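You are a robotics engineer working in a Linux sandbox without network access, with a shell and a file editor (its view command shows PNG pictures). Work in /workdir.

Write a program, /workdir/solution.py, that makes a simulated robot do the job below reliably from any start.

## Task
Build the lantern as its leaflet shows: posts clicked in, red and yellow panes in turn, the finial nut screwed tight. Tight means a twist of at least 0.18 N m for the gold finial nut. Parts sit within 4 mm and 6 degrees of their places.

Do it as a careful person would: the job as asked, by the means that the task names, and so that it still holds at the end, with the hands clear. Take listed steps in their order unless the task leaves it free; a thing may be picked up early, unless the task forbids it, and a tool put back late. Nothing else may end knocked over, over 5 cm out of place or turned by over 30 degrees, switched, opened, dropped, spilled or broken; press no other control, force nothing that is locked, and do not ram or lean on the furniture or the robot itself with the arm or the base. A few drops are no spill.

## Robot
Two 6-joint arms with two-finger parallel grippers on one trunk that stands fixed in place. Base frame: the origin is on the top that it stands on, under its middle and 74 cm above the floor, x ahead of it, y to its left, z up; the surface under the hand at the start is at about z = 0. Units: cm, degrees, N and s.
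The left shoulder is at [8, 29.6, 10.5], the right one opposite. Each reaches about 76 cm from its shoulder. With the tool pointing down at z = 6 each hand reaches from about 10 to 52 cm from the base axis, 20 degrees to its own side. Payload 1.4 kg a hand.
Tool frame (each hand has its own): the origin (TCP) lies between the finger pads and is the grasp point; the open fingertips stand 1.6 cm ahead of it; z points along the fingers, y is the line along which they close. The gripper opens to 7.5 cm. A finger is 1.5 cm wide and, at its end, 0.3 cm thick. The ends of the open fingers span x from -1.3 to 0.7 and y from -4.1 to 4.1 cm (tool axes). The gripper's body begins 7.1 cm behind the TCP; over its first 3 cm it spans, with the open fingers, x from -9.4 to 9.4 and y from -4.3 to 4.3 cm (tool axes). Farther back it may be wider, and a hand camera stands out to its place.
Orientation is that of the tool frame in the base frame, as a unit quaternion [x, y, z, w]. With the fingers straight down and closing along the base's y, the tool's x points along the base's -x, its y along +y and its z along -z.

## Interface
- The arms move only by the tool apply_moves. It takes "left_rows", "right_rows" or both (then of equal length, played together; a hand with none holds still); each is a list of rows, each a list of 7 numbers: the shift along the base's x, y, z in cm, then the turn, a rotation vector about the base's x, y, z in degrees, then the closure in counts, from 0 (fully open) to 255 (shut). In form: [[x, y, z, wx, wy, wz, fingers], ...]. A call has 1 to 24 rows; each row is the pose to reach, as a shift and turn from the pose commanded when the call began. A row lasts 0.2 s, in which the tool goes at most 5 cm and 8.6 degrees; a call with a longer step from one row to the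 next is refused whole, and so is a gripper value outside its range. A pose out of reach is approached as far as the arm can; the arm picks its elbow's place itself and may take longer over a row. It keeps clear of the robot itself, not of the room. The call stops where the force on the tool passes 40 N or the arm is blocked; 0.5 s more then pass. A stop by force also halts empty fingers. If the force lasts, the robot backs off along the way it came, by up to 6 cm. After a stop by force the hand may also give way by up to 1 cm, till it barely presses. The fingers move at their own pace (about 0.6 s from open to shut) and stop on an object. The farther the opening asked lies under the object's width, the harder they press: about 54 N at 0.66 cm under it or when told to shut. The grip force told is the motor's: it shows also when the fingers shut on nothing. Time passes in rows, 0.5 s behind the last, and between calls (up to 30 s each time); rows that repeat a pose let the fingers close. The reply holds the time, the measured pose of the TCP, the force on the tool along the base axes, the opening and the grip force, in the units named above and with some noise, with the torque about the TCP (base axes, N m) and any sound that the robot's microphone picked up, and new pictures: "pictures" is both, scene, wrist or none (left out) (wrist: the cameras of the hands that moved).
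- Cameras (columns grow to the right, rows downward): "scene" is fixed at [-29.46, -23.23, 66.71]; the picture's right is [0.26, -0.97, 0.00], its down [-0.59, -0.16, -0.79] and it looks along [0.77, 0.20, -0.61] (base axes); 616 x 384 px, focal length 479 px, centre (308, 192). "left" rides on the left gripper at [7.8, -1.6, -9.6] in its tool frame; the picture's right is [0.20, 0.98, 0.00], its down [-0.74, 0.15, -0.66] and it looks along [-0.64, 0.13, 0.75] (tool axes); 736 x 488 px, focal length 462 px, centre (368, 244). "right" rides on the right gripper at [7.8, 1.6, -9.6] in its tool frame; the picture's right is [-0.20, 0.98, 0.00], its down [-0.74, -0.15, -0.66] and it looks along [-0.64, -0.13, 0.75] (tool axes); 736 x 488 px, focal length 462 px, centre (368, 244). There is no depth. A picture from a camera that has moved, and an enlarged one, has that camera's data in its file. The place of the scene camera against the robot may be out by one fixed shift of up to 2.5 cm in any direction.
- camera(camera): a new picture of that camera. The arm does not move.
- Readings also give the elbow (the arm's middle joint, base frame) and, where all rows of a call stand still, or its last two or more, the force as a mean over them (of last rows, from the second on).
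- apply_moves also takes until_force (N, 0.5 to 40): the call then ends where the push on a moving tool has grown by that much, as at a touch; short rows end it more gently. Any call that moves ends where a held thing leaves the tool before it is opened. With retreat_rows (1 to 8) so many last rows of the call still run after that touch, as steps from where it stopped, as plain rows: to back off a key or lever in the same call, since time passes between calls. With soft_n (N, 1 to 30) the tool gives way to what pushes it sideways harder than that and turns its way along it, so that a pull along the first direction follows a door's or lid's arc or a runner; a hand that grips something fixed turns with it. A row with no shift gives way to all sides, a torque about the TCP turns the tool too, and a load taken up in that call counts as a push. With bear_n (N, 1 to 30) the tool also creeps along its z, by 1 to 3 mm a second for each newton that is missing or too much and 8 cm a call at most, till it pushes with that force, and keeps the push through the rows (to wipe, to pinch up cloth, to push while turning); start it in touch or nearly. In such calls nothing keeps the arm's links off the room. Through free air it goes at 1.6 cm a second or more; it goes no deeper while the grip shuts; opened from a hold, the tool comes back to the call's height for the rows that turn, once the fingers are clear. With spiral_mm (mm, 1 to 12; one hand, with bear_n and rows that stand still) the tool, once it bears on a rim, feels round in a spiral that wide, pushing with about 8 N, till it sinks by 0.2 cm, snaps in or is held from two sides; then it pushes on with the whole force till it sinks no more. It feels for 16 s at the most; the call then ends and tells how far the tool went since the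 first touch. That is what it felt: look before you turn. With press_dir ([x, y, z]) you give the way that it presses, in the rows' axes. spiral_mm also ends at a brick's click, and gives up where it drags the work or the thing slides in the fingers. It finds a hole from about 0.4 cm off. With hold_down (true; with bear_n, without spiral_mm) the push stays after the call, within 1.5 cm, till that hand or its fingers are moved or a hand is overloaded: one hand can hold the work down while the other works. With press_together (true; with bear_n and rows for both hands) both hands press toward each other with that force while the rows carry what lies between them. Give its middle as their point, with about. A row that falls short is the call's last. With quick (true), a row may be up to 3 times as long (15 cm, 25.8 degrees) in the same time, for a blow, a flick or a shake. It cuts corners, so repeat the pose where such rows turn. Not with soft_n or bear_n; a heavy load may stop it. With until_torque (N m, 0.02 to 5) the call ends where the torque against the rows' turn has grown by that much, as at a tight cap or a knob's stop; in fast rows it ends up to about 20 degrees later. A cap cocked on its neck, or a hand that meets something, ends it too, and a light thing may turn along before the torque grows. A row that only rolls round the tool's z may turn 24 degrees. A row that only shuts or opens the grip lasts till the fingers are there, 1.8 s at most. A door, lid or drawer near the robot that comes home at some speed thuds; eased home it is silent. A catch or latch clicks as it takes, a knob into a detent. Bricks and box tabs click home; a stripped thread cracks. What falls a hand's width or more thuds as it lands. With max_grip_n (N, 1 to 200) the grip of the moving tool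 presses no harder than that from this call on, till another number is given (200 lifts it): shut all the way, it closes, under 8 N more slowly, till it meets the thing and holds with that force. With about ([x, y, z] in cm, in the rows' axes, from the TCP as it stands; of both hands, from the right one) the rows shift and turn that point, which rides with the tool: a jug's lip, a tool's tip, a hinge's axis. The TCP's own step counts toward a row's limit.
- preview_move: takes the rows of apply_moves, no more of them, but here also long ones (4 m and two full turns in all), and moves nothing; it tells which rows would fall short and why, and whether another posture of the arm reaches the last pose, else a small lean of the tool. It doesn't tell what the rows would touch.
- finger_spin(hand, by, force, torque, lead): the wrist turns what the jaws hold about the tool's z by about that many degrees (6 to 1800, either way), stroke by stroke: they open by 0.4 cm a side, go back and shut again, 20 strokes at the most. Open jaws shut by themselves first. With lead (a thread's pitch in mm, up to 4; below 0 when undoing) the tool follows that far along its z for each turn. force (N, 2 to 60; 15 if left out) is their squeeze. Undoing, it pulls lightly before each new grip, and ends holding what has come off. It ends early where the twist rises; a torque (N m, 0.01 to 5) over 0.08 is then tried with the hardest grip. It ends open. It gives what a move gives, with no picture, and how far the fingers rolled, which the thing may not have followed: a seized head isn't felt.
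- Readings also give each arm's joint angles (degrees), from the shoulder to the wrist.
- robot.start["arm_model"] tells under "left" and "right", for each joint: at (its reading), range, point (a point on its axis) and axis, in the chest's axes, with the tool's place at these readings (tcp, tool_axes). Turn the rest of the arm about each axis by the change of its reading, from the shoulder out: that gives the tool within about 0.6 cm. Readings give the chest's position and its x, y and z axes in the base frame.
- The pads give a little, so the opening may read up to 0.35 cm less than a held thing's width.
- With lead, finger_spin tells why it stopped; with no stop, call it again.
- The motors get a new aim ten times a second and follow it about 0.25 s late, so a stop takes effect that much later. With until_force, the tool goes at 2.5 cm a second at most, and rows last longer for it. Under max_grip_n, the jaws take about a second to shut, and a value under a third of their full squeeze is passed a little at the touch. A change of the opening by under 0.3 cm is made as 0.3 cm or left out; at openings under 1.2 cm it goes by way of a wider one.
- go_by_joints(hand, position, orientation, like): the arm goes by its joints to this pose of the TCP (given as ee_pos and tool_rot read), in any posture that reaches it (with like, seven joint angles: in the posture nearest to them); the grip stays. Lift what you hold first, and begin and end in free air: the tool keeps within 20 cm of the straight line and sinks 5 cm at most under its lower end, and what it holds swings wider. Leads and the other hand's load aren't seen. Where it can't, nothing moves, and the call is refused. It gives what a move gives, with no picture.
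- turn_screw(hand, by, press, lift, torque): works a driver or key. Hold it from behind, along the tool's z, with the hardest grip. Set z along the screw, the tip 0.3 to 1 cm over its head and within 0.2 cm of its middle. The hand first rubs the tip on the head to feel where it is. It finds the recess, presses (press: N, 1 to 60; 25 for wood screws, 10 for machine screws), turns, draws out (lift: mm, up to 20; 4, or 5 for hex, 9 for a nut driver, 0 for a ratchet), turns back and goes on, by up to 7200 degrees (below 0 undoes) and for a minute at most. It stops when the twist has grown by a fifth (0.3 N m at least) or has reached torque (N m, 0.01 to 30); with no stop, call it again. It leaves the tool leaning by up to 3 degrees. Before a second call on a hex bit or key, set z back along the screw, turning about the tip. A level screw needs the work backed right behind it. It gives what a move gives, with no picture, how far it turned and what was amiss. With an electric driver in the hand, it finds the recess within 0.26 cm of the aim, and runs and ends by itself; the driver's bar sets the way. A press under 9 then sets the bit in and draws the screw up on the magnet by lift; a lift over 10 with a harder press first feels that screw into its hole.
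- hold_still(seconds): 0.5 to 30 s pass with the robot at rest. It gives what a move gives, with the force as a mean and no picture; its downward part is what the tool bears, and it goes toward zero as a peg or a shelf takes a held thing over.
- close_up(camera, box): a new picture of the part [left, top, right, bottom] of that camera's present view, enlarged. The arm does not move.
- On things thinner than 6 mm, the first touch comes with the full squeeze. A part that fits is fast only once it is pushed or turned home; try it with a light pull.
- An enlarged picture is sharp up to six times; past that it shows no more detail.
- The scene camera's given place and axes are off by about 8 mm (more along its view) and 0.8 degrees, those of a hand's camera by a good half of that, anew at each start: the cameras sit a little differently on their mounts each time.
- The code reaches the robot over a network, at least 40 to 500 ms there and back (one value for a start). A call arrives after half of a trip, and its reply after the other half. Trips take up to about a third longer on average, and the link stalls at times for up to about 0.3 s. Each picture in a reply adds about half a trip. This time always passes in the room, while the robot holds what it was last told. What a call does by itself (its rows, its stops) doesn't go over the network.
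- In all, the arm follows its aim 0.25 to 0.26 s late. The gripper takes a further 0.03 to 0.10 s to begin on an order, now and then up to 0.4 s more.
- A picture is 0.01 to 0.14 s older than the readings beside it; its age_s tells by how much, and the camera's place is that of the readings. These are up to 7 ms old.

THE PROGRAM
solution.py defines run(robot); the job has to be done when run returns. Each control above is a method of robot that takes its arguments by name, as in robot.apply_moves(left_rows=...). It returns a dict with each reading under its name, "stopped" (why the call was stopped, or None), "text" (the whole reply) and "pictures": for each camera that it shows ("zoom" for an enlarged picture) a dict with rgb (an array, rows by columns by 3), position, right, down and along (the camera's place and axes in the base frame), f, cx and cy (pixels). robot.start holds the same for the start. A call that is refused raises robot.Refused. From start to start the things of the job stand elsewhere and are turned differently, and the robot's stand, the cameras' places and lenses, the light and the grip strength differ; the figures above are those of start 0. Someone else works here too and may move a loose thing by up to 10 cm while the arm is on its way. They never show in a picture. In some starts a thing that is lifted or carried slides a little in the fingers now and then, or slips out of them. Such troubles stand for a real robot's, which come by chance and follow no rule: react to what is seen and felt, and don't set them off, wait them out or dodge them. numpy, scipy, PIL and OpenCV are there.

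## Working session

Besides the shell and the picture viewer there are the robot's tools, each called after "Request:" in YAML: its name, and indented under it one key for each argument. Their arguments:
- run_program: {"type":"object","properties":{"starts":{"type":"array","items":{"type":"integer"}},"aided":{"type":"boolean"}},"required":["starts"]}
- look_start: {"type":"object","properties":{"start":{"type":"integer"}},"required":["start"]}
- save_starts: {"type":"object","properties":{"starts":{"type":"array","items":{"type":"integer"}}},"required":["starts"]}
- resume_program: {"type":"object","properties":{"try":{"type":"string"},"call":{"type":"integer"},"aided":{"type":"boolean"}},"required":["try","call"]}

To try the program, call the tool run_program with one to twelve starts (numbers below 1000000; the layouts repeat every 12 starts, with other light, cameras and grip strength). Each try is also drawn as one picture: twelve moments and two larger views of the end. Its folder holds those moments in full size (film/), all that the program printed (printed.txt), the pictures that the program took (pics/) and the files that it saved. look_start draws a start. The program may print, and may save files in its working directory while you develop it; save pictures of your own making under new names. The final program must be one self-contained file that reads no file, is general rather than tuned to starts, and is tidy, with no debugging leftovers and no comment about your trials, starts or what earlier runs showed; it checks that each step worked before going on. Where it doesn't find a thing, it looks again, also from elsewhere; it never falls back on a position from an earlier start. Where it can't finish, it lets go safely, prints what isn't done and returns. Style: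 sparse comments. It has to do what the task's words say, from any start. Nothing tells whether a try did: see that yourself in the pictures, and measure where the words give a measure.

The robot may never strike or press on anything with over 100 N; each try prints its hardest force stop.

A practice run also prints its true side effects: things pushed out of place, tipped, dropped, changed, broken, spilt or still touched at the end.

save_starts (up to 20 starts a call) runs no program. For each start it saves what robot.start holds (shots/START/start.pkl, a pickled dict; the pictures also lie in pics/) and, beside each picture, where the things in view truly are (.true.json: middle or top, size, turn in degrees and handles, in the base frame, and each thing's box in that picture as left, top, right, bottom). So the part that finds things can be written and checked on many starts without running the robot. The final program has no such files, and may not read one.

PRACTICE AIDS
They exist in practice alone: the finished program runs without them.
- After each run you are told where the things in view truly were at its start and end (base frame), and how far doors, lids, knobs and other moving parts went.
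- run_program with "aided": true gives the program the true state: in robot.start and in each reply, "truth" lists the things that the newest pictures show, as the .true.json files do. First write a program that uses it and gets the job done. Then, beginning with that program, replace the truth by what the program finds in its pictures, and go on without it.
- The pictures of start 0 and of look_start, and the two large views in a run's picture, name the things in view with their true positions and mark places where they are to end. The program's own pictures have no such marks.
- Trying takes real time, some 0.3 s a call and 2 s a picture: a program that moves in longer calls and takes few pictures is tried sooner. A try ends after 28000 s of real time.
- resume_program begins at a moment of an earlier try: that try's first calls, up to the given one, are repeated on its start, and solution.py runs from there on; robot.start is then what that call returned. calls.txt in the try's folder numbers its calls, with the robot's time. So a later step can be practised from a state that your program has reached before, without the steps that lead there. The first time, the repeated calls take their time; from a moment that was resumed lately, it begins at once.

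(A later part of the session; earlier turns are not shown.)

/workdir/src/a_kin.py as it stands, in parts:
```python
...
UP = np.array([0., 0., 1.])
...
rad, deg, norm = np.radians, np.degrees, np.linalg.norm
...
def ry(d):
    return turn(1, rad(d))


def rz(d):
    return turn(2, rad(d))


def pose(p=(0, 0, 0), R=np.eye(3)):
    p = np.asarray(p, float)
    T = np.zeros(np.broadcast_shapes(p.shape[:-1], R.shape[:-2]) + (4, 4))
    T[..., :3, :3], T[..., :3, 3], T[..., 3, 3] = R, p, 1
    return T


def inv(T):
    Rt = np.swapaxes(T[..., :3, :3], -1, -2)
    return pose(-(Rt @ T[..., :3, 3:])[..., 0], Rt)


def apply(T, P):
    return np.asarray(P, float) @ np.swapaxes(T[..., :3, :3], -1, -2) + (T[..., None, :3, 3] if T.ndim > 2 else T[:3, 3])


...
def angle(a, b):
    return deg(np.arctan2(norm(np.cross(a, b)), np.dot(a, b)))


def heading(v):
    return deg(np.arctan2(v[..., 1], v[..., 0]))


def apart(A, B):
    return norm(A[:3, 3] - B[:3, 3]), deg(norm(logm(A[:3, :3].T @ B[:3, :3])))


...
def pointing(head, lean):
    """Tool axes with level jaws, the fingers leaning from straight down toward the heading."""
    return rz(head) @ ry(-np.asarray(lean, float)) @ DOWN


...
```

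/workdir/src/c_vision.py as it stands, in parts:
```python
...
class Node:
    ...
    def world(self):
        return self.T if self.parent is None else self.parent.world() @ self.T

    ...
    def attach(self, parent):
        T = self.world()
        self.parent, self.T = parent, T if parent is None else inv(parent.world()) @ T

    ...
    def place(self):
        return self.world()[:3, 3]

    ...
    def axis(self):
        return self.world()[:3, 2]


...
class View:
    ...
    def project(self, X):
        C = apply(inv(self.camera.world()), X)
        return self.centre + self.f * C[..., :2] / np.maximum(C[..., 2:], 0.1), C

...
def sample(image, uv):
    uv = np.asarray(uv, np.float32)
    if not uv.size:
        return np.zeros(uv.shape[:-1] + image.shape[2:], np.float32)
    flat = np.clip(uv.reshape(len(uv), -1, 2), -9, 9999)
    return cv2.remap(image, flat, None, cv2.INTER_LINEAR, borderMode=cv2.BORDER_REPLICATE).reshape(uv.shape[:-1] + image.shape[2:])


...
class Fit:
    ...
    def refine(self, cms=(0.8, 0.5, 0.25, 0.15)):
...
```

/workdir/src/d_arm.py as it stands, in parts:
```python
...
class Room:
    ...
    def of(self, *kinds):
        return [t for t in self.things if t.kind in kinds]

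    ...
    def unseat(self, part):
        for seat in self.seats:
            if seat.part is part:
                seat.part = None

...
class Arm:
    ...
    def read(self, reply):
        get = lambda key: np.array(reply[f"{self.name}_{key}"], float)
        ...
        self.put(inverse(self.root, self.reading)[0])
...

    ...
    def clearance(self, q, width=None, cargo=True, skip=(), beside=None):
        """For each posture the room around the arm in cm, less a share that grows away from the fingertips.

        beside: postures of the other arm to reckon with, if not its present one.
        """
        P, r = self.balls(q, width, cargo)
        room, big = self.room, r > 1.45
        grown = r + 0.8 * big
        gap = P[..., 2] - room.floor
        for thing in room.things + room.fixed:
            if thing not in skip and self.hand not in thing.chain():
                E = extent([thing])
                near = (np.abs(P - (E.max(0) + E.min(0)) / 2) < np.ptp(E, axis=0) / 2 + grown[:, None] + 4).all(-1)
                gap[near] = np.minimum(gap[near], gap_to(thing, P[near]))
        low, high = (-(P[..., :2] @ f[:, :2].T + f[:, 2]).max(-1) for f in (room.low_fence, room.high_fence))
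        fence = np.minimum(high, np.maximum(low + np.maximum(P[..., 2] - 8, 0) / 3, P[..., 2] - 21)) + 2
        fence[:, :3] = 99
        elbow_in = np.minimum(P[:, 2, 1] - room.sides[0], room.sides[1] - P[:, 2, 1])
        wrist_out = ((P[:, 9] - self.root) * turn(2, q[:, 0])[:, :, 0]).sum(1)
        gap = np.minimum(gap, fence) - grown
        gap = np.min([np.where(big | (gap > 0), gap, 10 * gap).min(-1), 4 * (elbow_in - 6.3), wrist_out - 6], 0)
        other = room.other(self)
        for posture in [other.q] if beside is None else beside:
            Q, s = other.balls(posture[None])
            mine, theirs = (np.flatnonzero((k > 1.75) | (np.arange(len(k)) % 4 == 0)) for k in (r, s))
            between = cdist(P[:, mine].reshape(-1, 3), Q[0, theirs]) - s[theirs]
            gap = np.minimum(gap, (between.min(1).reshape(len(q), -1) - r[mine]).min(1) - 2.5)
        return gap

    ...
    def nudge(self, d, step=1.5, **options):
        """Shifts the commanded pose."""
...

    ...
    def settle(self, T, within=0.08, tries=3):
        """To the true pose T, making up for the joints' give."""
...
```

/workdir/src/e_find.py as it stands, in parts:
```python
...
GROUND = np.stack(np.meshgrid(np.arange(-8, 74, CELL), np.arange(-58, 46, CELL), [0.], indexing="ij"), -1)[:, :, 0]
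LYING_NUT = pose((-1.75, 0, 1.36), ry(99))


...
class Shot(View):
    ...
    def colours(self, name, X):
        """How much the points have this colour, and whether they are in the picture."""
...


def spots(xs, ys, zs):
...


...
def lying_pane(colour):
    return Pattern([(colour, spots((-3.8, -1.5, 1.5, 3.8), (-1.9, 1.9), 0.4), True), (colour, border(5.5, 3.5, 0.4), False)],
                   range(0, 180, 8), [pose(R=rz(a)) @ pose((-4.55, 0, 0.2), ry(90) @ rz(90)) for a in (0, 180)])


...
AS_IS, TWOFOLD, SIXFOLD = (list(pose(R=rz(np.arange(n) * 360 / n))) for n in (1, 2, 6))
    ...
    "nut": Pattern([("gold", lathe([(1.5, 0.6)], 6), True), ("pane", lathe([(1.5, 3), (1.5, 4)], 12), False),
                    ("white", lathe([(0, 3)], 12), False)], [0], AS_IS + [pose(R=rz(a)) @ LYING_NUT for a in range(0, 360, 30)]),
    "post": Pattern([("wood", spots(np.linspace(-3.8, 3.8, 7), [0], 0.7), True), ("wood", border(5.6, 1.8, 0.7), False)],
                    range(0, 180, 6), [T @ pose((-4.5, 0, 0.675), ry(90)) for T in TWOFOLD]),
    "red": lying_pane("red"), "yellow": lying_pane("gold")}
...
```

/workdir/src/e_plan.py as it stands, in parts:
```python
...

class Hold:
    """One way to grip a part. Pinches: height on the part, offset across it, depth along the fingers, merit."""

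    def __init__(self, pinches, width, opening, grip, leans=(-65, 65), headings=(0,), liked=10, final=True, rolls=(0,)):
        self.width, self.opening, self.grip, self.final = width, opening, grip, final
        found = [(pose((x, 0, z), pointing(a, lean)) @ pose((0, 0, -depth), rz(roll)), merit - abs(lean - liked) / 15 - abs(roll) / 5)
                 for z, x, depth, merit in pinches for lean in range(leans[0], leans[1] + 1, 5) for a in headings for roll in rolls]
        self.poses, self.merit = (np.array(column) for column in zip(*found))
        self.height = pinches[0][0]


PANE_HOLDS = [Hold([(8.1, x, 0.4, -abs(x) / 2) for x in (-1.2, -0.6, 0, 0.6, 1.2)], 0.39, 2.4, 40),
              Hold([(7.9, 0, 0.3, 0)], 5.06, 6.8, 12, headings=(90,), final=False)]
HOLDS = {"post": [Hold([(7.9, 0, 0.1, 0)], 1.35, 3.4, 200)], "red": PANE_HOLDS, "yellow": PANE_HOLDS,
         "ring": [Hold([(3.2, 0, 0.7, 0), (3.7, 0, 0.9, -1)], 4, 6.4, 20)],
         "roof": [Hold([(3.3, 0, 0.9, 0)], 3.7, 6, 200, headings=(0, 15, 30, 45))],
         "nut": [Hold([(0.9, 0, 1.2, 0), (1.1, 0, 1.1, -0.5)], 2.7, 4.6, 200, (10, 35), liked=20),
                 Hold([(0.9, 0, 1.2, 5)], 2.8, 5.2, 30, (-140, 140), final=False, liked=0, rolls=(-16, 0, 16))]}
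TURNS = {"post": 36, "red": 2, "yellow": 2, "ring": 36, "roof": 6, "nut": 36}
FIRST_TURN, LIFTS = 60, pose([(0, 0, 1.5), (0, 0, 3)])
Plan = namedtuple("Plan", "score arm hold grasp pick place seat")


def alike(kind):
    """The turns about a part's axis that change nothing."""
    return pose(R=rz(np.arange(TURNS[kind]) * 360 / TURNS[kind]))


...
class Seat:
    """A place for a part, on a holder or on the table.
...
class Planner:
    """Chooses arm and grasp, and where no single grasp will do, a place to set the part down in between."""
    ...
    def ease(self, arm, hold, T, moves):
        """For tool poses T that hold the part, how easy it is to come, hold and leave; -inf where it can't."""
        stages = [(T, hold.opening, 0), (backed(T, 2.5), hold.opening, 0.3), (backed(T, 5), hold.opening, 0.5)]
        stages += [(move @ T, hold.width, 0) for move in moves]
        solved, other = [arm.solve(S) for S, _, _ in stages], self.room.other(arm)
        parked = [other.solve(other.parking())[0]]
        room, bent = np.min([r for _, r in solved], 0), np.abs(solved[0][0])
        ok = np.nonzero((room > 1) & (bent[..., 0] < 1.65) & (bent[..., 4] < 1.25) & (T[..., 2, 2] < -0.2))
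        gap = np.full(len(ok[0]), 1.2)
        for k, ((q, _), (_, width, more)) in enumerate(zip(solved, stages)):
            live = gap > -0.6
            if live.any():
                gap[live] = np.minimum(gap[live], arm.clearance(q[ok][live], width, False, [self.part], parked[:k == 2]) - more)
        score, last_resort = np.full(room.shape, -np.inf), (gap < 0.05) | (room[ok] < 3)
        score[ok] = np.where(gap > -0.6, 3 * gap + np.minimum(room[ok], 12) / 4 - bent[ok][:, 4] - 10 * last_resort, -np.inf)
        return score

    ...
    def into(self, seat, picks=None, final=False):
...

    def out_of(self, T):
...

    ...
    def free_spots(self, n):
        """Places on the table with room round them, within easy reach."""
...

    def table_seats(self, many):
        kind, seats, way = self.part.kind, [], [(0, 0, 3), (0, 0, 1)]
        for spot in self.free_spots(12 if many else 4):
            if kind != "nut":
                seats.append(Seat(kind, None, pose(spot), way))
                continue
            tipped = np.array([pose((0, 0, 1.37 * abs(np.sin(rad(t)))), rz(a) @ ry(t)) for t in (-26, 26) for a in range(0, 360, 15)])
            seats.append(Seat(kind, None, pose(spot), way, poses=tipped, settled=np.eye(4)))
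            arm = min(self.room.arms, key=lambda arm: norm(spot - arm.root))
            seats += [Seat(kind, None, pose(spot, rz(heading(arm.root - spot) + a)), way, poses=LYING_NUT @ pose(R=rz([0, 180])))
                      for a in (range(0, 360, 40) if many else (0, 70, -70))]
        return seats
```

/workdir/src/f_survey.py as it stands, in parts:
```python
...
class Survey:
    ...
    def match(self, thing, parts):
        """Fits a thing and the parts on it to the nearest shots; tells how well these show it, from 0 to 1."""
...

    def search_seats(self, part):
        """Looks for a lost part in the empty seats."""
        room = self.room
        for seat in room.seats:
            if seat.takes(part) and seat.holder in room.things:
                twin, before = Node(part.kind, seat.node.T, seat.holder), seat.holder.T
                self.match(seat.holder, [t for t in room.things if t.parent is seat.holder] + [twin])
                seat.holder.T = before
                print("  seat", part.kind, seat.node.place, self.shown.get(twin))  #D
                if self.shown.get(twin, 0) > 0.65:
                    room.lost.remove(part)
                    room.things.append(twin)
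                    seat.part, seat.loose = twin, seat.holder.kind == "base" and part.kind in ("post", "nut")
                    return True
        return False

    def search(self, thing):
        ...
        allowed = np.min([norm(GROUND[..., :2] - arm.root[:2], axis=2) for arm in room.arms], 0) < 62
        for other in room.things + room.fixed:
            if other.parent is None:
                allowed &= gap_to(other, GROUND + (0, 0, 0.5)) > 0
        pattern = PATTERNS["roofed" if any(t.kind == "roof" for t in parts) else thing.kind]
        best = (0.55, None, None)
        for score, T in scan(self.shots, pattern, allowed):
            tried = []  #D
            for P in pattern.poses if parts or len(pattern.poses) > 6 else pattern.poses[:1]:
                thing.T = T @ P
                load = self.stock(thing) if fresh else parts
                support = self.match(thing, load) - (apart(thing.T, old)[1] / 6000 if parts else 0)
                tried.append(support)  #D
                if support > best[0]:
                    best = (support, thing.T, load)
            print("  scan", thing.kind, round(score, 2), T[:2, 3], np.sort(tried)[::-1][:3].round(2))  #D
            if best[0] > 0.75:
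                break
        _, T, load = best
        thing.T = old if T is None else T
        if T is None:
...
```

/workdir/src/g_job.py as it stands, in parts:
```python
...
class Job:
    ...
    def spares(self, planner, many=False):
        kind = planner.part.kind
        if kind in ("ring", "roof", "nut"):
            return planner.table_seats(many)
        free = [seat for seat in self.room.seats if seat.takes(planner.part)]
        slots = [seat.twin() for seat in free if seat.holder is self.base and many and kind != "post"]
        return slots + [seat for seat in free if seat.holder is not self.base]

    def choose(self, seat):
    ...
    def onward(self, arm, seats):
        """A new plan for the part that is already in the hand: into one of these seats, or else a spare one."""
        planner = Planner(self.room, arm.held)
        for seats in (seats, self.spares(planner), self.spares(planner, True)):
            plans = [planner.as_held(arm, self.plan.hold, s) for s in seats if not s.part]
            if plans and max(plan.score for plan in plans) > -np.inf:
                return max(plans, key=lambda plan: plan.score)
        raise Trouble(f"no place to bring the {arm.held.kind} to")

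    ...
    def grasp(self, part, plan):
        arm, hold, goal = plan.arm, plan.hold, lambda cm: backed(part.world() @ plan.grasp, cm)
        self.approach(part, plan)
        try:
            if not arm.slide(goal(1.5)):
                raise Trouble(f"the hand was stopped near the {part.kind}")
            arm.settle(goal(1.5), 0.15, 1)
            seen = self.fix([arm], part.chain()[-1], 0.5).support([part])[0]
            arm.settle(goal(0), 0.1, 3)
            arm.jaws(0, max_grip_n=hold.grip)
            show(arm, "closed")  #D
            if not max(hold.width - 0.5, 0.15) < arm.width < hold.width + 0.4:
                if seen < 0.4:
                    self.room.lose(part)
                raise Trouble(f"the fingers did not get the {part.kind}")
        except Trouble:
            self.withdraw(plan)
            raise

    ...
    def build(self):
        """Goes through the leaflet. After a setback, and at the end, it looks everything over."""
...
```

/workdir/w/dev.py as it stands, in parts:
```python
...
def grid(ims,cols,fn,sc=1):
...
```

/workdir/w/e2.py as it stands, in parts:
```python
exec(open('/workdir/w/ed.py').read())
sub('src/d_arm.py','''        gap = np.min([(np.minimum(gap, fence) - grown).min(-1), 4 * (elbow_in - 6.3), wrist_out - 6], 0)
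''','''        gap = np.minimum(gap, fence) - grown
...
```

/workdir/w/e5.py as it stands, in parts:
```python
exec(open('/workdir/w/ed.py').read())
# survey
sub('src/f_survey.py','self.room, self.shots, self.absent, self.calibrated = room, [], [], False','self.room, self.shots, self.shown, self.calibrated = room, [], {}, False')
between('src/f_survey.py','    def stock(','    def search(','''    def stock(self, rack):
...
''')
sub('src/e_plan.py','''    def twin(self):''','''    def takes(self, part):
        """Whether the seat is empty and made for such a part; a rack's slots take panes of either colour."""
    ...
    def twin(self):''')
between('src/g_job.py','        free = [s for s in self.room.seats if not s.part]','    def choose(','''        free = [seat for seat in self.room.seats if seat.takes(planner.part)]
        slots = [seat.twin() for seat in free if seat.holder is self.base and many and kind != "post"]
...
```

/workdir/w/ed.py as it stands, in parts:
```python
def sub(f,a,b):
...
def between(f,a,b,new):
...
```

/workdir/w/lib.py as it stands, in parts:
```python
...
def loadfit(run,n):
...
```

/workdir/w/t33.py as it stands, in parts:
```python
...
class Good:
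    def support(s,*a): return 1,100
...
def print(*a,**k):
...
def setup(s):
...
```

View /tmp/m.png

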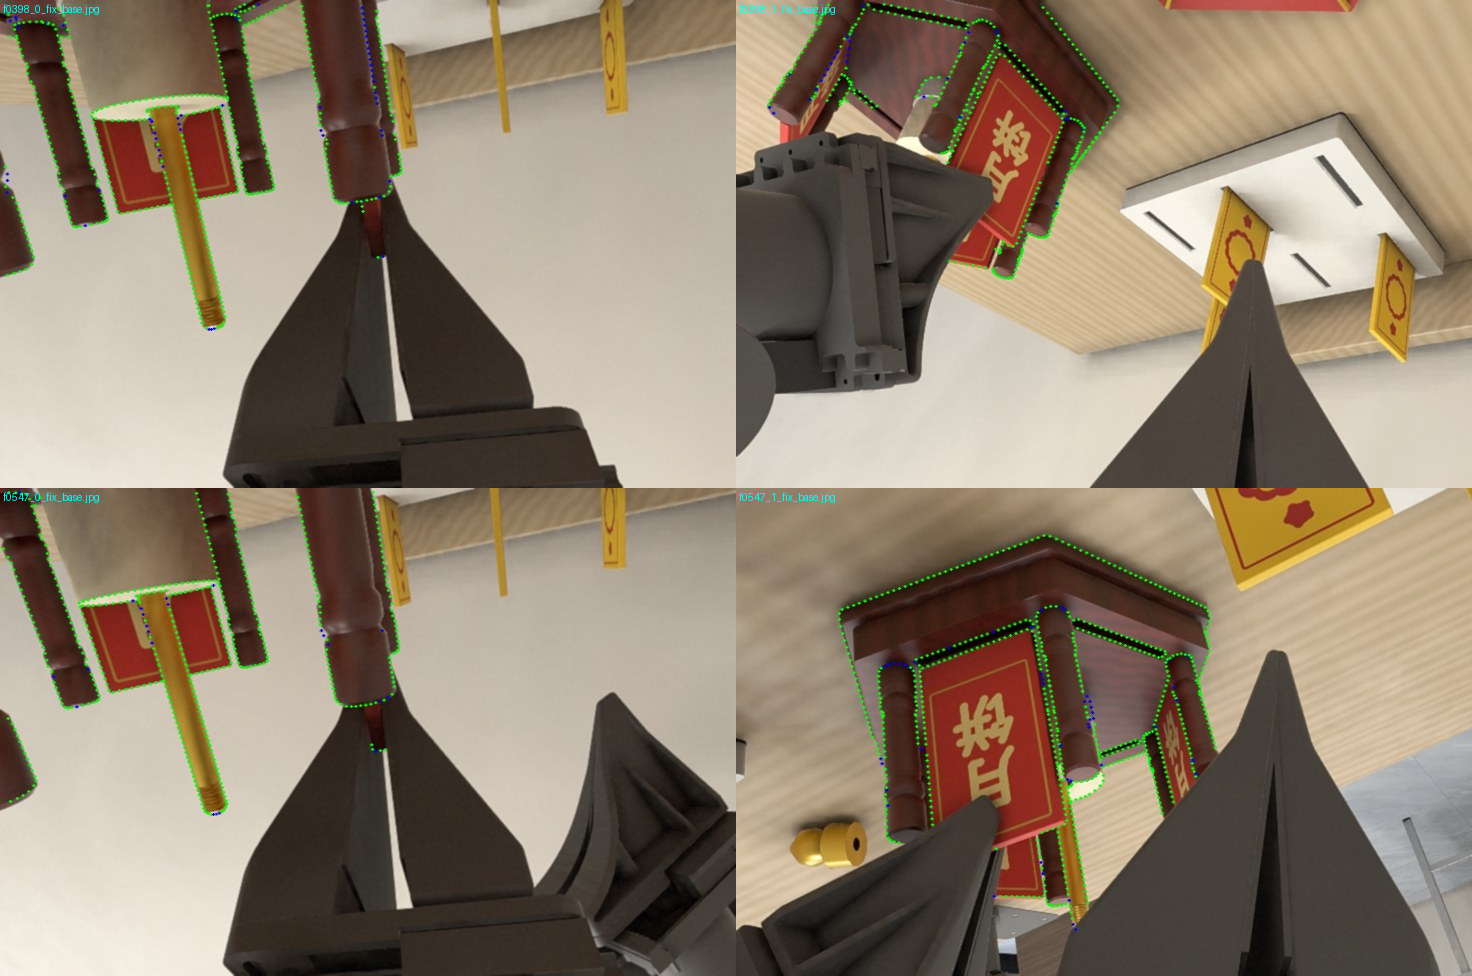

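```bash
cd /workdir && cat w/t33.py w/ed.py
python3 - <<'E'
exec(open('/workdir/w/ed.py').read())
sub('src/e_plan.py','''        stages += [(move @ T, hold.width, 0) for move in moves]
''','''        stages += [(T, hold.width, 0.25)] + [(move @ T, hold.width, 0) for move in moves]
''')
E
time python3 w/t33.py 8 11 0 2>&1 | cut -c1-200
```

```text
# dry run with a perfect robot and no vision
exec(open('w/lib.py').read())
import sys;exec(open('w/layout_table.py').read())
class Done(Exception): pass
class Sim(Fake):
    def __init__(s,start):
        s.start=start;s.last={k:v for k,v in start.items() if k!='pictures'};s.n=0;s.t=0;s.truth=None;s.offline=1;s.pics=0;s.strokes=0
    def apply_moves(s,left_rows=None,right_rows=None,**o):
        name='left' if left_rows else 'right';rows=np.array(left_rows or right_rows);s.n+=1;s.t+=.2*len(rows)+.8;r=s.last=dict(s.last,stopped=None,text='',time=s.t)
        R0=Rotation.from_quat(r[name+'_tool_rot']).as_matrix();P=pose(np.array(r[name+'_ee_pos'])+rows[:,:3],expm(rad(rows[:,3:6]))@R0)
        A=np.r_[pose(r[name+'_ee_pos'],R0)[None],P];st=np.array([apart(a,b) for a,b in zip(A,A[1:])]).max(0)
        assert st[0]<5 and st[1]<8.6,st
        arm=getattr(s.job.room,name);room=inverse(arm.root,P)[1]
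        if room.min()<-1.5: print('  REACH',name,room.min().round(1),traceback.extract_stack()[-4].name,traceback.extract_stack()[-3].name)
        r[name+'_ee_pos']=P[-1,:3,3];r[name+'_tool_rot']=Rotation.from_matrix(P[-1,:3,:3]).as_quat()
        w=7.5*(1-rows[-1,6]/255)
        if rows[-1,6]==255 and 'max_grip_n' in o and s.job.plan: w=s.job.plan.hold.width
        elif rows[-1,6]==255: w=r[name+'_width'] if arm.closure==255 and getattr(arm,'was',0)==255 else 0
        arm.was=rows[-1,6];r[name+'_width']=w
        if traceback.extract_stack()[-4].name=='press': r['text']='heard: snap'
        if 'until_torque' in o:
            s.strokes+=1;r[name+'_ft_torque']=[0,0,.5*(s.strokes>3)]
            if s.strokes>3: r['text']='the torque grew';r['stopped']='x';r[name+'_ee_pos']=P[0,:3,3];r[name+'_tool_rot']=Rotation.from_matrix(P[0,:3,:3]).as_quat()
        return r
class Good:
    def support(s,*a): return 1,100
Job.fix=lambda *a,**k:Good();show=peek=nut_hook=checkpoint=on_cut=lambda *a:0;true_of=lambda *a:0
Survey.review=lambda s:0
_lag=Arm.lag
Arm.lag=lambda a:-1 if a.robot.strokes==1 else _lag(a)
_p=print
def print(*a,**k):
    if not str(a[0]).startswith(('  miss','  confirm')): _p(*a,**k)
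def setup(s):
    d=pickle.load(open(f'shots/{s}/start.pkl','rb'));r=Sim(d);TAP[:]=[r];job=r.job=Job(r)
    for a in job.room.arms: a.rise()
    truth_setup(job,LAYOUTS[s%12]);return job
if __name__=='__main__':
  for s in map(int,sys.argv[1:]):
    print('== layout',s);t0=time.time()
    try: job=setup(s);job.build()
    except Exception: traceback.print_exc(file=sys.stdout)
    print('cpu',round(time.time()-t0),'calls',job.robot.n,'t',round(job.robot.t),flush=True)
def sub(f,a,b):
    f='/workdir/'+f;s=open(f).read();assert s.count(a)==1,(f,s.count(a),a);open(f,'w').write(s.replace(a,b))
def between(f,a,b,new):
    f='/workdir/'+f;s=open(f).read();i=s.index(a);j=s.index(b,i+1) if b else len(s);open(f,'w').write(s[:i]+new+s[j:])
== layout 8
RING  [ 16.1 -10.5   2.6] 8.2 left lean 35.0 35.0
  watch 182 14.0 [[ 22. -37.  25.]] [  6. -23. 107.  82.  19. -76.]
POST  [16.1 -3.3  1.4] 12.8 left lean 15.0 15.0
  watch 283 13.6 [[ 39. -25.  20.]] [ 17.   6.  89.  76.  41. -99.]
POST  [ 9.8 -6.9  1.4] 12.5 left lean 10.0 10.0
  watch 315 13.9 [[ 43. -15.  28.]] [  3.  12.  95.  79.  38. 109.]
POST  [  9.8 -14.1   1.4] 12.3 left lean 20.0 20.0
  watch 89 11.7 [[ 30. -14.  36.]] [  7. -16. 104.  82.  32. 111.]
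  watch 132 13.0 [[ 34. -22.  30.]] [-10. -15. 119.  78.  42. 111.]
POST  [ 16.1 -17.7   1.4] 12.0 left lean 25.0 25.0
  watch 63 10.5 [[ 37. -24.  30.]] [-13.  -9. 117.  60.  40. 102.]
  watch 101 12.7 [[ 37. -21.  31.]] [ -8.  -9. 107.  76.  24. 108.]
POST  [ 22.4 -14.1   1.4] 12.5 left lean 20.0 20.0
  watch 34 4.5 [[ 49. -27.  31.]] [  7.   8.  72.  52.  48. -89.]
POST  [22.4 -6.9  1.4] 12.8 left lean 15.0 15.0
  watch 171 13.1 [[ 48. -11.  31.]] [  8.  25.  74.  75.  36. 111.]
RED  [ 13.  -15.9   1.1] -4.6 right lean 5.0 5.0
  watch 536 14.2 [[28.  9. 27.]] [-60.   1.  83.  82. -21.  91.]
RED  [ 22.4 -10.5   1.1] 11.0 right lean 20.0 20.0
  watch 459 13.4 [[51. 10. 24.]] [-30.  26.  64.  65. -36. 111.]
RED  [13.  -5.1  1.1] 8.2 right lean 10.0 10.0
  watch 289 13.7 [[10. 22. 23.]] [-20. -15. 126.  75. -43.   1.]
YELLOW  [ 19.2 -15.9   1.1] 10.2 right lean 15.0 15.0
  watch 537 13.7 [[22. 12. 26.]] [-36.  17.  78.  82. -64.  21.]
YELLOW DETOUR [ 36.5 -27.3   0.5] 5.6 right lean 25.0 25.0
  watch 527 13.3 [[ 10. -14.  25.]] [-70.  17.  78.  52.   8. -78.]
YELLOW  [  9.8 -10.5   1.1] 8.5 right lean 10.0 10.0
Setback: no clear way for the right arm
Setback: no clear way for the right arm
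  watch 511 12.5 [[39.  9. 30.]] [-41.   9.  67.  82. -37. 111.]
YELLOW  [19.2 -5.1  1.1] 6.6 right lean 25.0 25.0
  watch 376 14.2 [[29. 26. 27.]] [-27. -12.  92.  80. -28.  79.]
ROOF  [ 16.1 -10.5   9.9] 12.1 right lean 20.0 20.0
  watch 441 11.2 [[ 5. 15. 30.]] [-49. -20. 108.  76. -29. -33.]
NUT DETOUR [40. -4.  0.] 1.1 left lean 34.0 36.0
NUT DETOUR [ 38. -12.   0.] 4.8 right lean 39.0 34.0
NUT  [ 16.1 -10.5  14. ] 7.4 right lean 20.0 20.0
  watch 512 13.0 [[14. 19. 26.]] [-29. -10. 104.  75. -64.  17.]
  strokes -65 65 [ 16.1 -10.5  13.8]
The nut's twist is 0.50 N m.
cpu 95 calls 335 t 684
== layout 11
RING DETOUR [20. -6.  0.] -3.6 left lean 0.0 0.0
RING  [36.  -7.   2.6] 6.6 right lean 25.0 25.0
  watch 536 14.3 [[13.  5. 24.]] [-57.  -1.  93.  66.   8. -43.]
POST  [43.  -8.7  1.4] 12.8 right lean 15.0 15.0
  watch 559 14.5 [[29. 15. 22.]] [-31.  10.  85.  58. -33.  23.]
POST  [41.  -1.8  1.4] 12.7 right lean 15.0 15.0
  watch 479 14.5 [[25. 19. 19.]] [-17.  -6. 112.  38. -55.  10.]
POST  [34.  -0.1  1.4] 12.8 right lean 15.0 15.0
  watch 315 14.3 [[17. 21. 23.]] [-26. -20. 112.  58. -35.  11.]
POST  [29.  -5.3  1.4] 13.0 right lean 10.0 10.0
  watch 357 14.3 [[14. 20. 24.]] [-48. -18. 107.  67.  -6.   7.]
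POST  [ 31.  -12.2   1.4] 12.2 right lean 25.0 25.0
  watch 556 14.4 [[20. 13. 24.]] [-35.  -5. 103.  48. -59.   7.]
POST  [ 38.  -13.9   1.4] 12.2 right lean 25.0 25.0
  watch 551 14.5 [[23.  8. 20.]] [-40.   4. 101.  35. -37.  -5.]
RED  [ 34.5 -13.1   1.1] 9.1 left lean 40.0 40.0
  watch 130 3.8 [[ 37. -33.  38.]] [ 19.   9.  75.  56. -44. -70.]
RED  [31.5 -2.7  1.1] 5.6 right lean 30.0 30.0
  watch 326 14.1 [[14. 25. 28.]] [-15. -17. 103.  82. -35.  12.]
RED DETOUR [53.3  9.7  0.5] 3.4 right lean 60.0 60.0
  watch 213 9.6 [[17. 27. 31.]] [-50. -19.  99.  82.  30.  25.]
RED  [42.  -5.3  1.1] 10.4 left lean 35.0 35.0
  watch 525 14.1 [[ 15. -16.  29.]] [ 25. -14. 103.  69.  23.  25.]
YELLOW  [30.  -8.7  1.1] 8.3 left lean 50.0 50.0
  watch 197 13.4 [[ 14. -31.  25.]] [  7. -25. 110.  77.  13. -26.]
YELLOW  [ 40.5 -11.3   1.1] 8.0 right lean 45.0 45.0
  watch 568 14.3 [[20.  9. 27.]] [-35.   4.  90.  63. -24. -28.]
YELLOW  [37.5 -0.9  1.1] 3.3 right lean 45.0 45.0
  watch 152 12.7 [[17. 31. 27.]] [-10. -25. 103.  73. -11.  30.]
ROOF  [36.  -7.   9.9] 11.6 right lean 30.0 30.0
  watch 549 12.5 [[23. 23. 26.]] [-15.   5.  88.  82. -47.  25.]
NUT DETOUR [ 42. -26.   0.] 2.9 right lean 15.0 9.0
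NUT DETOUR [ 16. -10.   0.] 5.3 right lean 39.0 34.0
NUT  [36. -7. 14.] 7.9 right lean 20.0 20.0
  watch 356 12.7 [[42. 24. 19.]] [-16.   6.  93.  47. -39.  67.]
  strokes -70 60 [36.   -7.   13.65]
The nut's twist is 0.50 N m.
cpu 46 calls 347 t 604
== layout 0
RING  [ 36.1 -14.3   2.6] 9.7 right lean 25.0 25.0
  watch 541 14.7 [[16. -3. 28.]] [-49.  -3. 113.  31. -26. -82.]
POST  [39.4 -7.9  1.4] 12.9 right lean 15.0 15.0
  watch 565 14.5 [[27. 17. 23.]] [-23.  10.  85.  69. -63.  31.]
POST  [32.2 -8.2  1.4] 13.1 right lean 10.0 10.0
  watch 493 14.1 [[10. 13. 26.]] [-59. -12. 101.  62. -24.  -7.]
POST  [ 28.9 -14.7   1.4] 12.9 right lean 10.0 10.0
  watch 520 14.2 [[10.  9. 23.]] [-57. -15. 113.  37. -36. -15.]
POST  [ 32.8 -20.7   1.4] 12.2 right lean 5.0 5.0
  watch 572 13.6 [[36. 11. 24.]] [-45.  -3.  98.  61. -22. 106.]
POST  [ 40.  -20.4   1.4] 11.8 right lean 5.0 5.0
  watch 598 14.4 [[40.  7. 24.]] [-49.   4. 102.  24. -10.  85.]
POST  [ 43.3 -13.9   1.4] 9.8 right lean 40.0 40.0
  watch 586 14.3 [[16. -7. 24.]] [-57.   8.  94.  27.  -8. -50.]
RED  [ 30.8 -17.7   1.1] 10.6 left lean 35.0 35.0
  watch 132 3.3 [[ 45. -12.  47.]] [  7.  13.  56.  64.  19. 110.]
RED  [35.8 -8.   1.1] 9.2 right lean 40.0 40.0
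  watch 443 14.1 [[29. 24. 24.]] [-21.   1.  85.  82. -41.  62.]
RED DETOUR [54.3 -3.2  0.5] 1.9 right lean 65.0 65.0
  watch 480 12.7 [[34. 27. 20.]] [-19.  -9. 106.  51. -29.  67.]
RED  [ 41.7 -17.1   1.1] 9.1 right lean 40.0 40.0
  watch 580 14.2 [[14. -5. 28.]] [-55.  -6. 113.  22. -12. -85.]
YELLOW  [ 30.5 -11.5   1.1] 9.0 left lean 35.0 35.0
  watch 168 11.0 [[  7. -20.  33.]] [ 23. -29. 107.  80.  46.  22.]
YELLOW  [ 36.4 -20.6   1.1] 6.5 right lean 55.0 55.0
  watch 609 14.1 [[33. 10. 29.]] [-58.  -1.  92.  55.   1.  84.]
YELLOW  [ 41.4 -10.9   1.1] 8.6 left lean 45.0 45.0
  watch 380 14.4 [[ 18. -25.  26.]] [  5. -13. 103.  76.  42. -15.]
ROOF  [ 36.1 -14.3   9.9] 11.0 right lean 35.0 35.0
  watch 548 11.9 [[44. 21. 36.]] [-26.   1.  76.  57. -20.  97.]
NUT DETOUR [32. 10.  0.] 5.1 right lean 42.0 34.0
NUT  [ 36.1 -14.3  14. ] 8.2 right lean 20.0 20.0
  watch 438 13.0 [[48. 15. 27.]] [-20.  -2. 105.  19. -60. 100.]
  strokes -65 65 [ 36.1 -14.3  13.8]
The nut's twist is 0.50 N m.
cpu 30 calls 320 t 593
real	2m51.219s
user	3m2.916s
sys	0m0.657s
```

```bash
cd /workdir && cat > w/t42.py <<'E'
import sys
exec(open('/workdir/w/lib.py').read())
out=[]
for run,n in (('runs/025_start107',547),('runs/025_start107',333),('runs/025_start104',386),('runs/025_start104',301),('runs/025_start104',411),('runs/025_start107',359)):
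    fit,truth=loadfit(run,n);fit.refine((0.5,0.25,0.15))
    for v,T in fit.looks:
        for t in T:
            if t.kind in('red','yellow') and fit.support([t],v)[1]>45:
                s=np.sign(apply(inv(t.world()),v.camera.place)[1])
                G=np.stack(np.meshgrid(-s*np.linspace(-2.53,2.53,127),[s*.195],np.linspace(9.1,0,228),indexing='ij'),-1)[:,0].transpose(1,0,2)
                uv,C=v.project(apply(t.world(),G.reshape(-1,3)))
                out.append(sample(v.rgb,uv.reshape(228,127,2)).astype(np.uint8))
grid(out[:20],10,'/tmp/m.png')
E
python3 w/t42.py
```

```text
(no output)
```

View /tmp/m.png

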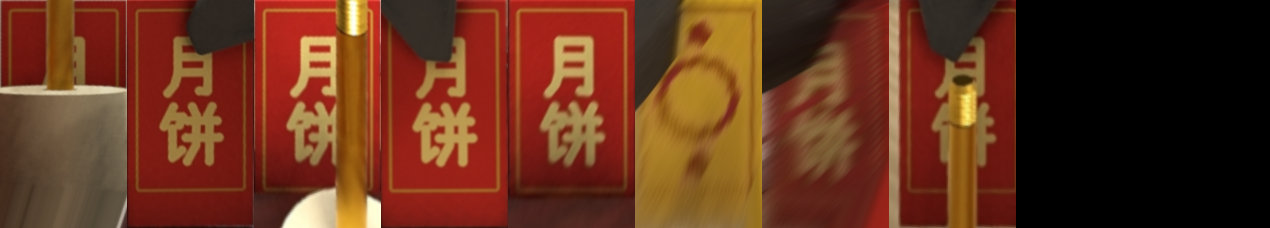

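```bash
cd /workdir && cp -r src w/src_bak8 && python3 - <<'E'
exec(open('/workdir/w/ed.py').read())
between('src/e_plan.py','class Hold:','TURNS = ','''class Hold:
    """One way to grip a part. Pinches: height on the part, offset across it, depth along the fingers, merit.

    final: whether it will do for the lantern. bear: how far the fingertips are pressed onto the table.
    """

    def __init__(self, pinches, width, opening, grip, leans=(-65, 65), headings=(0,), liked=10, final=True, rolls=(0,), bear=0):
        self.width, self.opening, self.grip, self.final, self.bear = width, opening, grip, final, bear
        found = [(pose((x, 0, z), pointing(a, lean)) @ pose((0, 0, -depth), rz(roll)), merit - abs(lean - liked) / 15 - abs(roll) / 5)
                 for z, x, depth, merit in pinches for lean in range(leans[0], leans[1] + 1, 5) for a in headings for roll in rolls]
        self.poses, self.merit = (np.array(column) for column in zip(*found))
        self.height = pinches[0][0]


PANE_HOLDS = [Hold([(z, x, 0.4, merit - abs(x) / 2) for z, merit in ((8.1, 0), (8.7, -1.5)) for x in (-1.2, -0.6, 0, 0.6, 1.2)],
                   0.39, 2.4, 40),
              Hold([(7.9, 0, 0.3, 0)], 5.06, 6.8, 12, headings=(90,), final=False),
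              Hold([(7, 0, 1.6, -3), (7, 0, 1.8, -5)], 5.06, 6.8, 20, (-75, 75), (90,), final=False, bear=0.35)]
HOLDS = {"post": [Hold([(7.9, 0, 0.1, 0)], 1.35, 3.4, 200), Hold([(6, 0, 1.15, -3)], 1.25, 3.4, 200, (-75, 75), final=False)],
         "red": PANE_HOLDS, "yellow": PANE_HOLDS,
         "ring": [Hold([(3.2, 0, 0.7, 0), (3.7, 0, 0.9, -1)], 4, 6.4, 20)],
         "roof": [Hold([(3.3, 0, 0.9, 0)], 3.7, 6, 200, headings=(0, 15, 30, 45))],
         "nut": [Hold([(0.9, 0, 1.2, 0), (1.1, 0, 1.1, -0.5)], 2.7, 4.6, 200, (10, 35), liked=20),
                 Hold([(0.9, 0, 1.2, 5)], 2.8, 5.2, 30, (-140, 140), final=False, liked=0, rolls=(-16, 0, 16))]}
''')
sub('src/e_plan.py','''            if kind != "nut":
                seats.append(Seat(kind, None, pose(spot), way))
                continue
''','''            if kind in ("ring", "roof"):
                seats.append(Seat(kind, None, pose(spot), way))
                continue
            if kind != "nut":
                leaning = np.concatenate([pose((-4.5, 0, 0.4), ry(t) @ rz(90)) @ alike(kind) for t in (30, 60)])
                seats += [Seat(kind, None, pose(spot, rz(a)), way, poses=leaning, settled=LYING[kind]) for a in range(0, 360, 30)]
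                continue
''')
sub('src/e_plan.py','poses=LYING_NUT @','poses=LYING[kind] @')
sub('src/e_find.py','''LYING_NUT = pose((-1.75, 0, 1.36), ry(99))
''','''LYING = {"nut": pose((-1.75, 0, 1.36), ry(99)), "post": pose((-4.5, 0, 0.675), ry(90)),
         **dict.fromkeys(("red", "yellow"), pose((-4.55, 0, 0.2), ry(90) @ rz(90)))}
''')
sub('src/e_find.py','''                   range(0, 180, 8), [pose(R=rz(a)) @ pose((-4.55, 0, 0.2), ry(90) @ rz(90)) for a in (0, 180)])''','''                   range(0, 180, 8), [T @ LYING["red"] for T in TWOFOLD])''')
sub('src/e_find.py','''@ LYING_NUT for''','''@ LYING["nut"] for''')
sub('src/e_find.py','''[T @ pose((-4.5, 0, 0.675), ry(90)) for T in TWOFOLD]''','''[T @ LYING["post"] for T in TWOFOLD]''')
sub('src/f_survey.py','''            for P in pattern.poses if parts or len(pattern.poses) > 6 else pattern.poses[:1]:
''','''            for P in pattern.poses[:1] if fresh or not self.calibrated else pattern.poses:
''')
sub('src/f_survey.py','''                support = self.match(thing, load) - (apart(thing.T, old)[1] / 6000 if parts else 0)
''','''                support = self.match(thing, load) - apart(thing.T, old)[1] / 6000 - 0.1 * self.reversed(thing)
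''')
sub('src/f_survey.py','''    def search_seats(self, part):''','''    def reversed(self, thing):
        """Whether a fallen pane has its print where its plain foot should be."""
        if thing.kind not in ("red", "yellow"):
            return False
        strips = (apply(thing.T, spots(np.linspace(-0.6, 0.6, 5), [0], np.linspace(z, z + 1.1, 8))) for z in (1.2, 6.8))
        foot, top = (sum(shot.colours(thing.kind.replace("yellow", "gold"), X)[0].sum() for shot in self.shots) for X in strips)
        print("  print", round(foot), round(top))  #D
        return foot < top

    def search_seats(self, part):''')
sub('src/g_job.py','''        for seats in (seats, self.spares(planner), self.spares(planner, True)):''','''        for seats in (seats, self.spares(planner), self.spares(planner, True), planner.table_seats(False)):''')
sub('src/g_job.py','''into one of these seats, or else a spare one."""''','''into one of these seats, a spare one, or onto the table."""''')
sub('src/g_job.py','''            arm.settle(goal(0), 0.1, 3)
''','''            arm.settle(goal(0), 0.1, 3)
            if hold.bear:
                arm.nudge(-hold.bear * UP)
''')
E
cat > w/t43.py <<'E'
# dry run: a post or pane lies on the table
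import sys
__name__='x';exec(open('w/t33.py').read())
rng=np.random.default_rng(0)
for s in map(int,sys.argv[1:]):
  for kind in ('post','red'):
    job=setup(s);room=job.room;part=room.of(kind)[0];room.unseat(part);part.attach(None)
    for p in room.of(kind)[1:]: room.things.remove(p);room.unseat(p)
    spots_=Planner(room,part).free_spots(6);spot=spots_[rng.integers(len(spots_))];a=rng.uniform(0,360)
    part.T=pose(spot,rz(a))@LYING[kind];job.steps=[[x for x in job.steps if x.kind==kind][0]]
    print('== layout',s,kind,spot,round(a));t0=time.time()
    try: job.build()
    except Exception as e: print('FAIL',e)
    print('cpu',round(time.time()-t0),flush=True)
E
time python3 w/t43.py 2 4 11 2>&1 | grep -v watch | uniq -c | cut -c1-200
```

```text
      1 == layout 2 post [ 42. -20.   0.] 97
      1 POST DETOUR [35.2 18.7  0.8] -17.2 right lean 25.0 65.0
      1 POST  [ 24.4 -13.7   1.4] 12.4 left lean 20.0 20.0
      1 cpu 10
      1 == layout 2 red [ 34. -18.   0.] 15
      7 Setback: no way to grasp the red and bring it in
      1 FAIL too many setbacks
      1 cpu 20
      1 == layout 4 post [14.  8.  0.] 293
      1 POST DETOUR [26.3 13.6  0.8] -10.9 right lean 30.0 60.0
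      1 POST  [22.9 -3.4  1.4] 12.9 left lean 10.0 10.0
      1 cpu 10
      1 == layout 4 red [14.  8.  0.] 329
      7 Setback: no way to grasp the red and bring it in
      1 FAIL too many setbacks
      1 cpu 21
      1 == layout 11 post [ 48. -22.   0.] 263
      7 Setback: no way to grasp the post and bring it in
      1 FAIL too many setbacks
      1 cpu 58
      1 == layout 11 red [ 48. -22.   0.] 196
      1 RED DETOUR [ 34.5 -13.1   1.1] -28.8 right lean 40.0 50.0
      1 RED  [ 34.5 -13.1   1.1] 11.5 right lean 20.0 20.0
      1 cpu 4
real	2m3.889s
user	2m4.403s
sys	0m0.223s
```

```bash
cd /workdir && python3 - <<'E'
exec(open('/workdir/w/ed.py').read())
between('src/e_plan.py','    def table_seats(self, many):',None,'''    def table_seats(self, many, tilts=(90,)):
        """Places on the table; a post or pane is put down with one of these tilts, and comes to lie flat."""
        kind, seats, way = self.part.kind, [], [(0, 0, 3), (0, 0, 1)]
        for spot in self.free_spots(12 if many else 4):
            arm = min(self.room.arms, key=lambda arm: norm(spot - arm.root))
            turned = [pose(spot, rz(heading(arm.root - spot) + a)) for a in (range(0, 360, 40) if many else (0, 70, -70))]
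            if kind in ("ring", "roof"):
                seats.append(Seat(kind, None, pose(spot), way))
            elif kind == "nut":
                tipped = [pose((0, 0, 1.37 * abs(np.sin(rad(t)))), rz(a) @ ry(t)) for t in (-26, 26) for a in range(0, 360, 15)]
                seats.append(Seat(kind, None, pose(spot), way, poses=np.array(tipped), settled=np.eye(4)))
                seats += [Seat(kind, None, T, way, poses=LYING[kind] @ TWOFOLD) for T in turned]
            else:
                poses = np.concatenate([pose(LYING[kind][:3, 3], ry(t) @ rz(90)) @ TWOFOLD for t in tilts])
                seats += [Seat(kind, None, T @ TWOFOLD[1], way, poses=poses, settled=LYING[kind]) for T in turned]
        return seats
''')
sub('src/e_plan.py','''20, (-75, 75), (90,), final=False, bear=0.35)''','''20, (-115, 115), (90,), final=False, bear=0.35)''')
sub('src/e_plan.py','''200, (-75, 75), final=False)''','''200, (-115, 115), final=False)''')
sub('src/g_job.py','''        return slots + [seat for seat in free if seat.holder is not self.base]
''','''        flat = planner.table_seats(False) if many and planner.part.axis[2] < 0.5 else []
        return slots + flat + [seat for seat in free if seat.holder is not self.base]
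''')
sub('src/g_job.py','planner.table_seats(False)):','planner.table_seats(True, (30, 60, 90))):')
E
cat > w/t44.py <<'E'
import sys
__name__='x';exec(open('w/t33.py').read())
for s,kind,spot in ((2,'red',(34,-18,0)),(11,'post',(48,-22,0)),(4,'red',(14,8,0))):
    job=setup(s);room=job.room;part=room.of(kind)[0];room.unseat(part);part.attach(None)
    for p in room.of(kind)[1:]: room.things.remove(p);room.unseat(p)
    P=Planner(room,part)
    for a in range(0,360,45):
        part.T=pose(spot,rz(a))@LYING[kind];o=P.out_of(part.world())
        print(s,kind,a,[(arm.name,sorted(set(int(round(angle(h.poses[k][:3,2],-UP))) for k in np.flatnonzero(np.isfinite(sc))))[::2],sc.max().round(1)) for (arm,h),(sc,T) in o.items() if np.isfinite(sc.max())])
    for seat in job.spares(P):
        o=P.into(seat)
        print('  into',seat.node.place.round(),[(arm.name,max(int(round(angle(h.poses[k][:3,2],-UP))) for k in np.flatnonzero(np.isfinite(sc)))) for (arm,h),(sc,T) in o.items() if np.isfinite(sc.max()) and h is HOLDS[kind][-1]])
E
time python3 w/t44.py 2>&1 | cut -c1-220
```

```text
2 red 0 []
2 red 45 [('right', [80, 90, 100, 110], 3.5)]
2 red 90 [('right', [85], -8.8)]
2 red 135 [('right', [60, 70, 80, 90, 100, 110], 3.4)]
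2 red 180 [('left', [50], -9.3), ('right', [60, 70, 80, 90, 100, 110], -7.1)]
2 red 225 [('right', [85, 95, 105], 3.5)]
2 red 270 [('right', [95, 105], 3.2)]
2 red 315 [('right', [85, 95, 105], 3.2)]
  into [ 26. -27.   0.] [('right', 30)]
  into [ 41. -29.   0.] [('right', 60)]
  into [ 32. -36.   0.] [('right', 45)]
11 post 0 [('right', [100, 110], -7.3)]
11 post 45 [('right', [90, 100, 110], -7.2)]
11 post 90 [('right', [75, 85, 95, 105, 115], -7.1)]
11 post 135 [('right', [70, 80], -7.2)]
11 post 180 [('right', [50, 60, 70, 80, 90], -7.2)]
11 post 225 [('right', [55, 65, 75, 85], -7.2)]
11 post 270 [('right', [80, 90, 100, 110], -7.1)]
11 post 315 [('right', [100, 110], -7.5)]
  into [13.  0.  1.] [('left', 60), ('right', 65)]
  into [13.  7.  1.] [('left', 65), ('right', 65)]
  into [12. 14.  1.] [('left', 50), ('right', 60)]
  into [20.  1.  1.] [('left', 60), ('right', 65)]
  into [19.  8.  1.] [('left', 60), ('right', 65)]
  into [19. 15.  1.] [('left', 45), ('right', 65)]
4 red 0 [('left', [80, 90, 100], 3.4), ('right', [65, 75, 85, 95, 105, 115], 3.4)]
4 red 45 [('left', [75, 85, 95, 105], 3.4), ('right', [95], -7.7)]
4 red 90 [('left', [75, 85, 95, 105, 115], 3.4), ('right', [90, 100, 110], 3.4)]
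4 red 135 [('left', [75, 85, 95, 105, 115], 3.4), ('right', [90, 100, 110], 3.3)]
4 red 180 [('left', [95, 105], -7.0), ('right', [75, 85, 95, 105, 115], 3.5)]
4 red 225 [('left', [95, 105, 115], 3.0), ('right', [100], -10.0)]
4 red 270 [('left', [70, 80, 90, 100, 110], 3.4), ('right', [55, 65, 75, 85, 95], 3.4)]
4 red 315 [('left', [70, 80, 90, 100, 110], 3.4), ('right', [60, 70, 80, 90, 100], 3.4)]
  into [ 30. -33.   0.] [('right', 30)]
  into [ 45. -33.   0.] [('right', 60)]
  into [ 38. -41.   0.] [('right', 50)]
real	0m4.211s
user	0m4.289s
sys	0m0.076s
```

```bash
cd /workdir && python3 - <<'E'
exec(open('/workdir/w/ed.py').read())
sub('src/d_arm.py','''        gap = P[..., 2] - room.floor
''','''        gap = P[..., 2] - room.floor + 0.5 * (r < 0.27)
''')
sub('src/e_plan.py','[(7, 0, 1.6, -3), (7, 0, 1.8, -5)]','[(7, 0, 1.6, -3)]')
sub('src/g_job.py','planner.table_seats(False) if many and','planner.table_seats(many) if')
E
time python3 w/t43.py 2 4 11 0 7 2>&1 | grep -v watch | uniq -c | cut -c1-200
```

```text
Still running in the background as job /tmp/bash_jobs.1000/812835f6a7f7 (pid 6960).
```

```bash
sleep 120; cat /tmp/bash_jobs.1000/812835f6a7f7/stdout; ps aux | grep t43 | head -3
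```

```text
      1 == layout 2 post [ 42. -20.   0.] 97
      1 POST DETOUR [35.2 18.7  0.8] -5.9 right lean 25.0 65.0
      1 POST  [ 24.4 -13.7   1.4] 12.4 left lean 20.0 20.0
      1 cpu 20
      1 == layout 2 red [ 34. -18.   0.] 15
      7 Setback: no way to grasp the red and bring it in
      1 FAIL too many setbacks
      1 cpu 44
      1 == layout 4 post [14.  8.  0.] 293
      1 POST DETOUR [26.3 13.6  0.8] 0.2 right lean 30.0 60.0
      1 POST  [22.9 -3.4  1.4] 12.9 left lean 10.0 10.0
      1 cpu 15
      1 == layout 4 red [14.  8.  0.] 329
      7 Setback: no way to grasp the red and bring it in
      1 FAIL too many setbacks
      1 cpu 56
      1 == layout 11 post [ 48. -22.   0.] 263
      7 Setback: no way to grasp the post and bring it in
      1 FAIL too many setbacks
      1 cpu 131
      1 == layout 11 red [ 48. -22.   0.] 196
      1 RED DETOUR [12. -6.  0.] -5.1 right lean 40.0 40.0
      1 RED DETOUR [ 34.5 -13.1   1.1] -2.4 right lean 25.0 65.0
      1 RED  [ 34.5 -13.1   1.1] 11.5 right lean 20.0 20.0
      1 cpu 13
      1 == layout 0 post [ 44. -28.   0.] 294
      7 Setback: no way to grasp the post and bring it in
      1 FAIL too many setbacks
      1 cpu 122
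      1 == layout 0 red [40.  4.  0.] 1
      7 Setback: no way to grasp the red and bring it in
      1 FAIL too many setbacks
      1 cpu 44
      1 == layout 7 post [42. 28.  0.] 12
      7 Setback: no way to grasp the post and bring it in
      1 FAIL too many setbacks
      1 cpu 129
      1 == layout 7 red [32.  6.  0.] 263
      1 RED DETOUR [ 20. -24.   0.] -12.5 right lean 10.0 10.0
      1 RED DETOUR [ 41.7 -36.1   0.5] -11.4 right lean 30.0 60.0
      1 RED  [ 25.7 -11.    1.1] 8.3 right lean 10.0 10.0
      1 cpu 16
agent     6987  0.0  0.0   4320  2604 ?        S    10:28   0:00 grep t43
```

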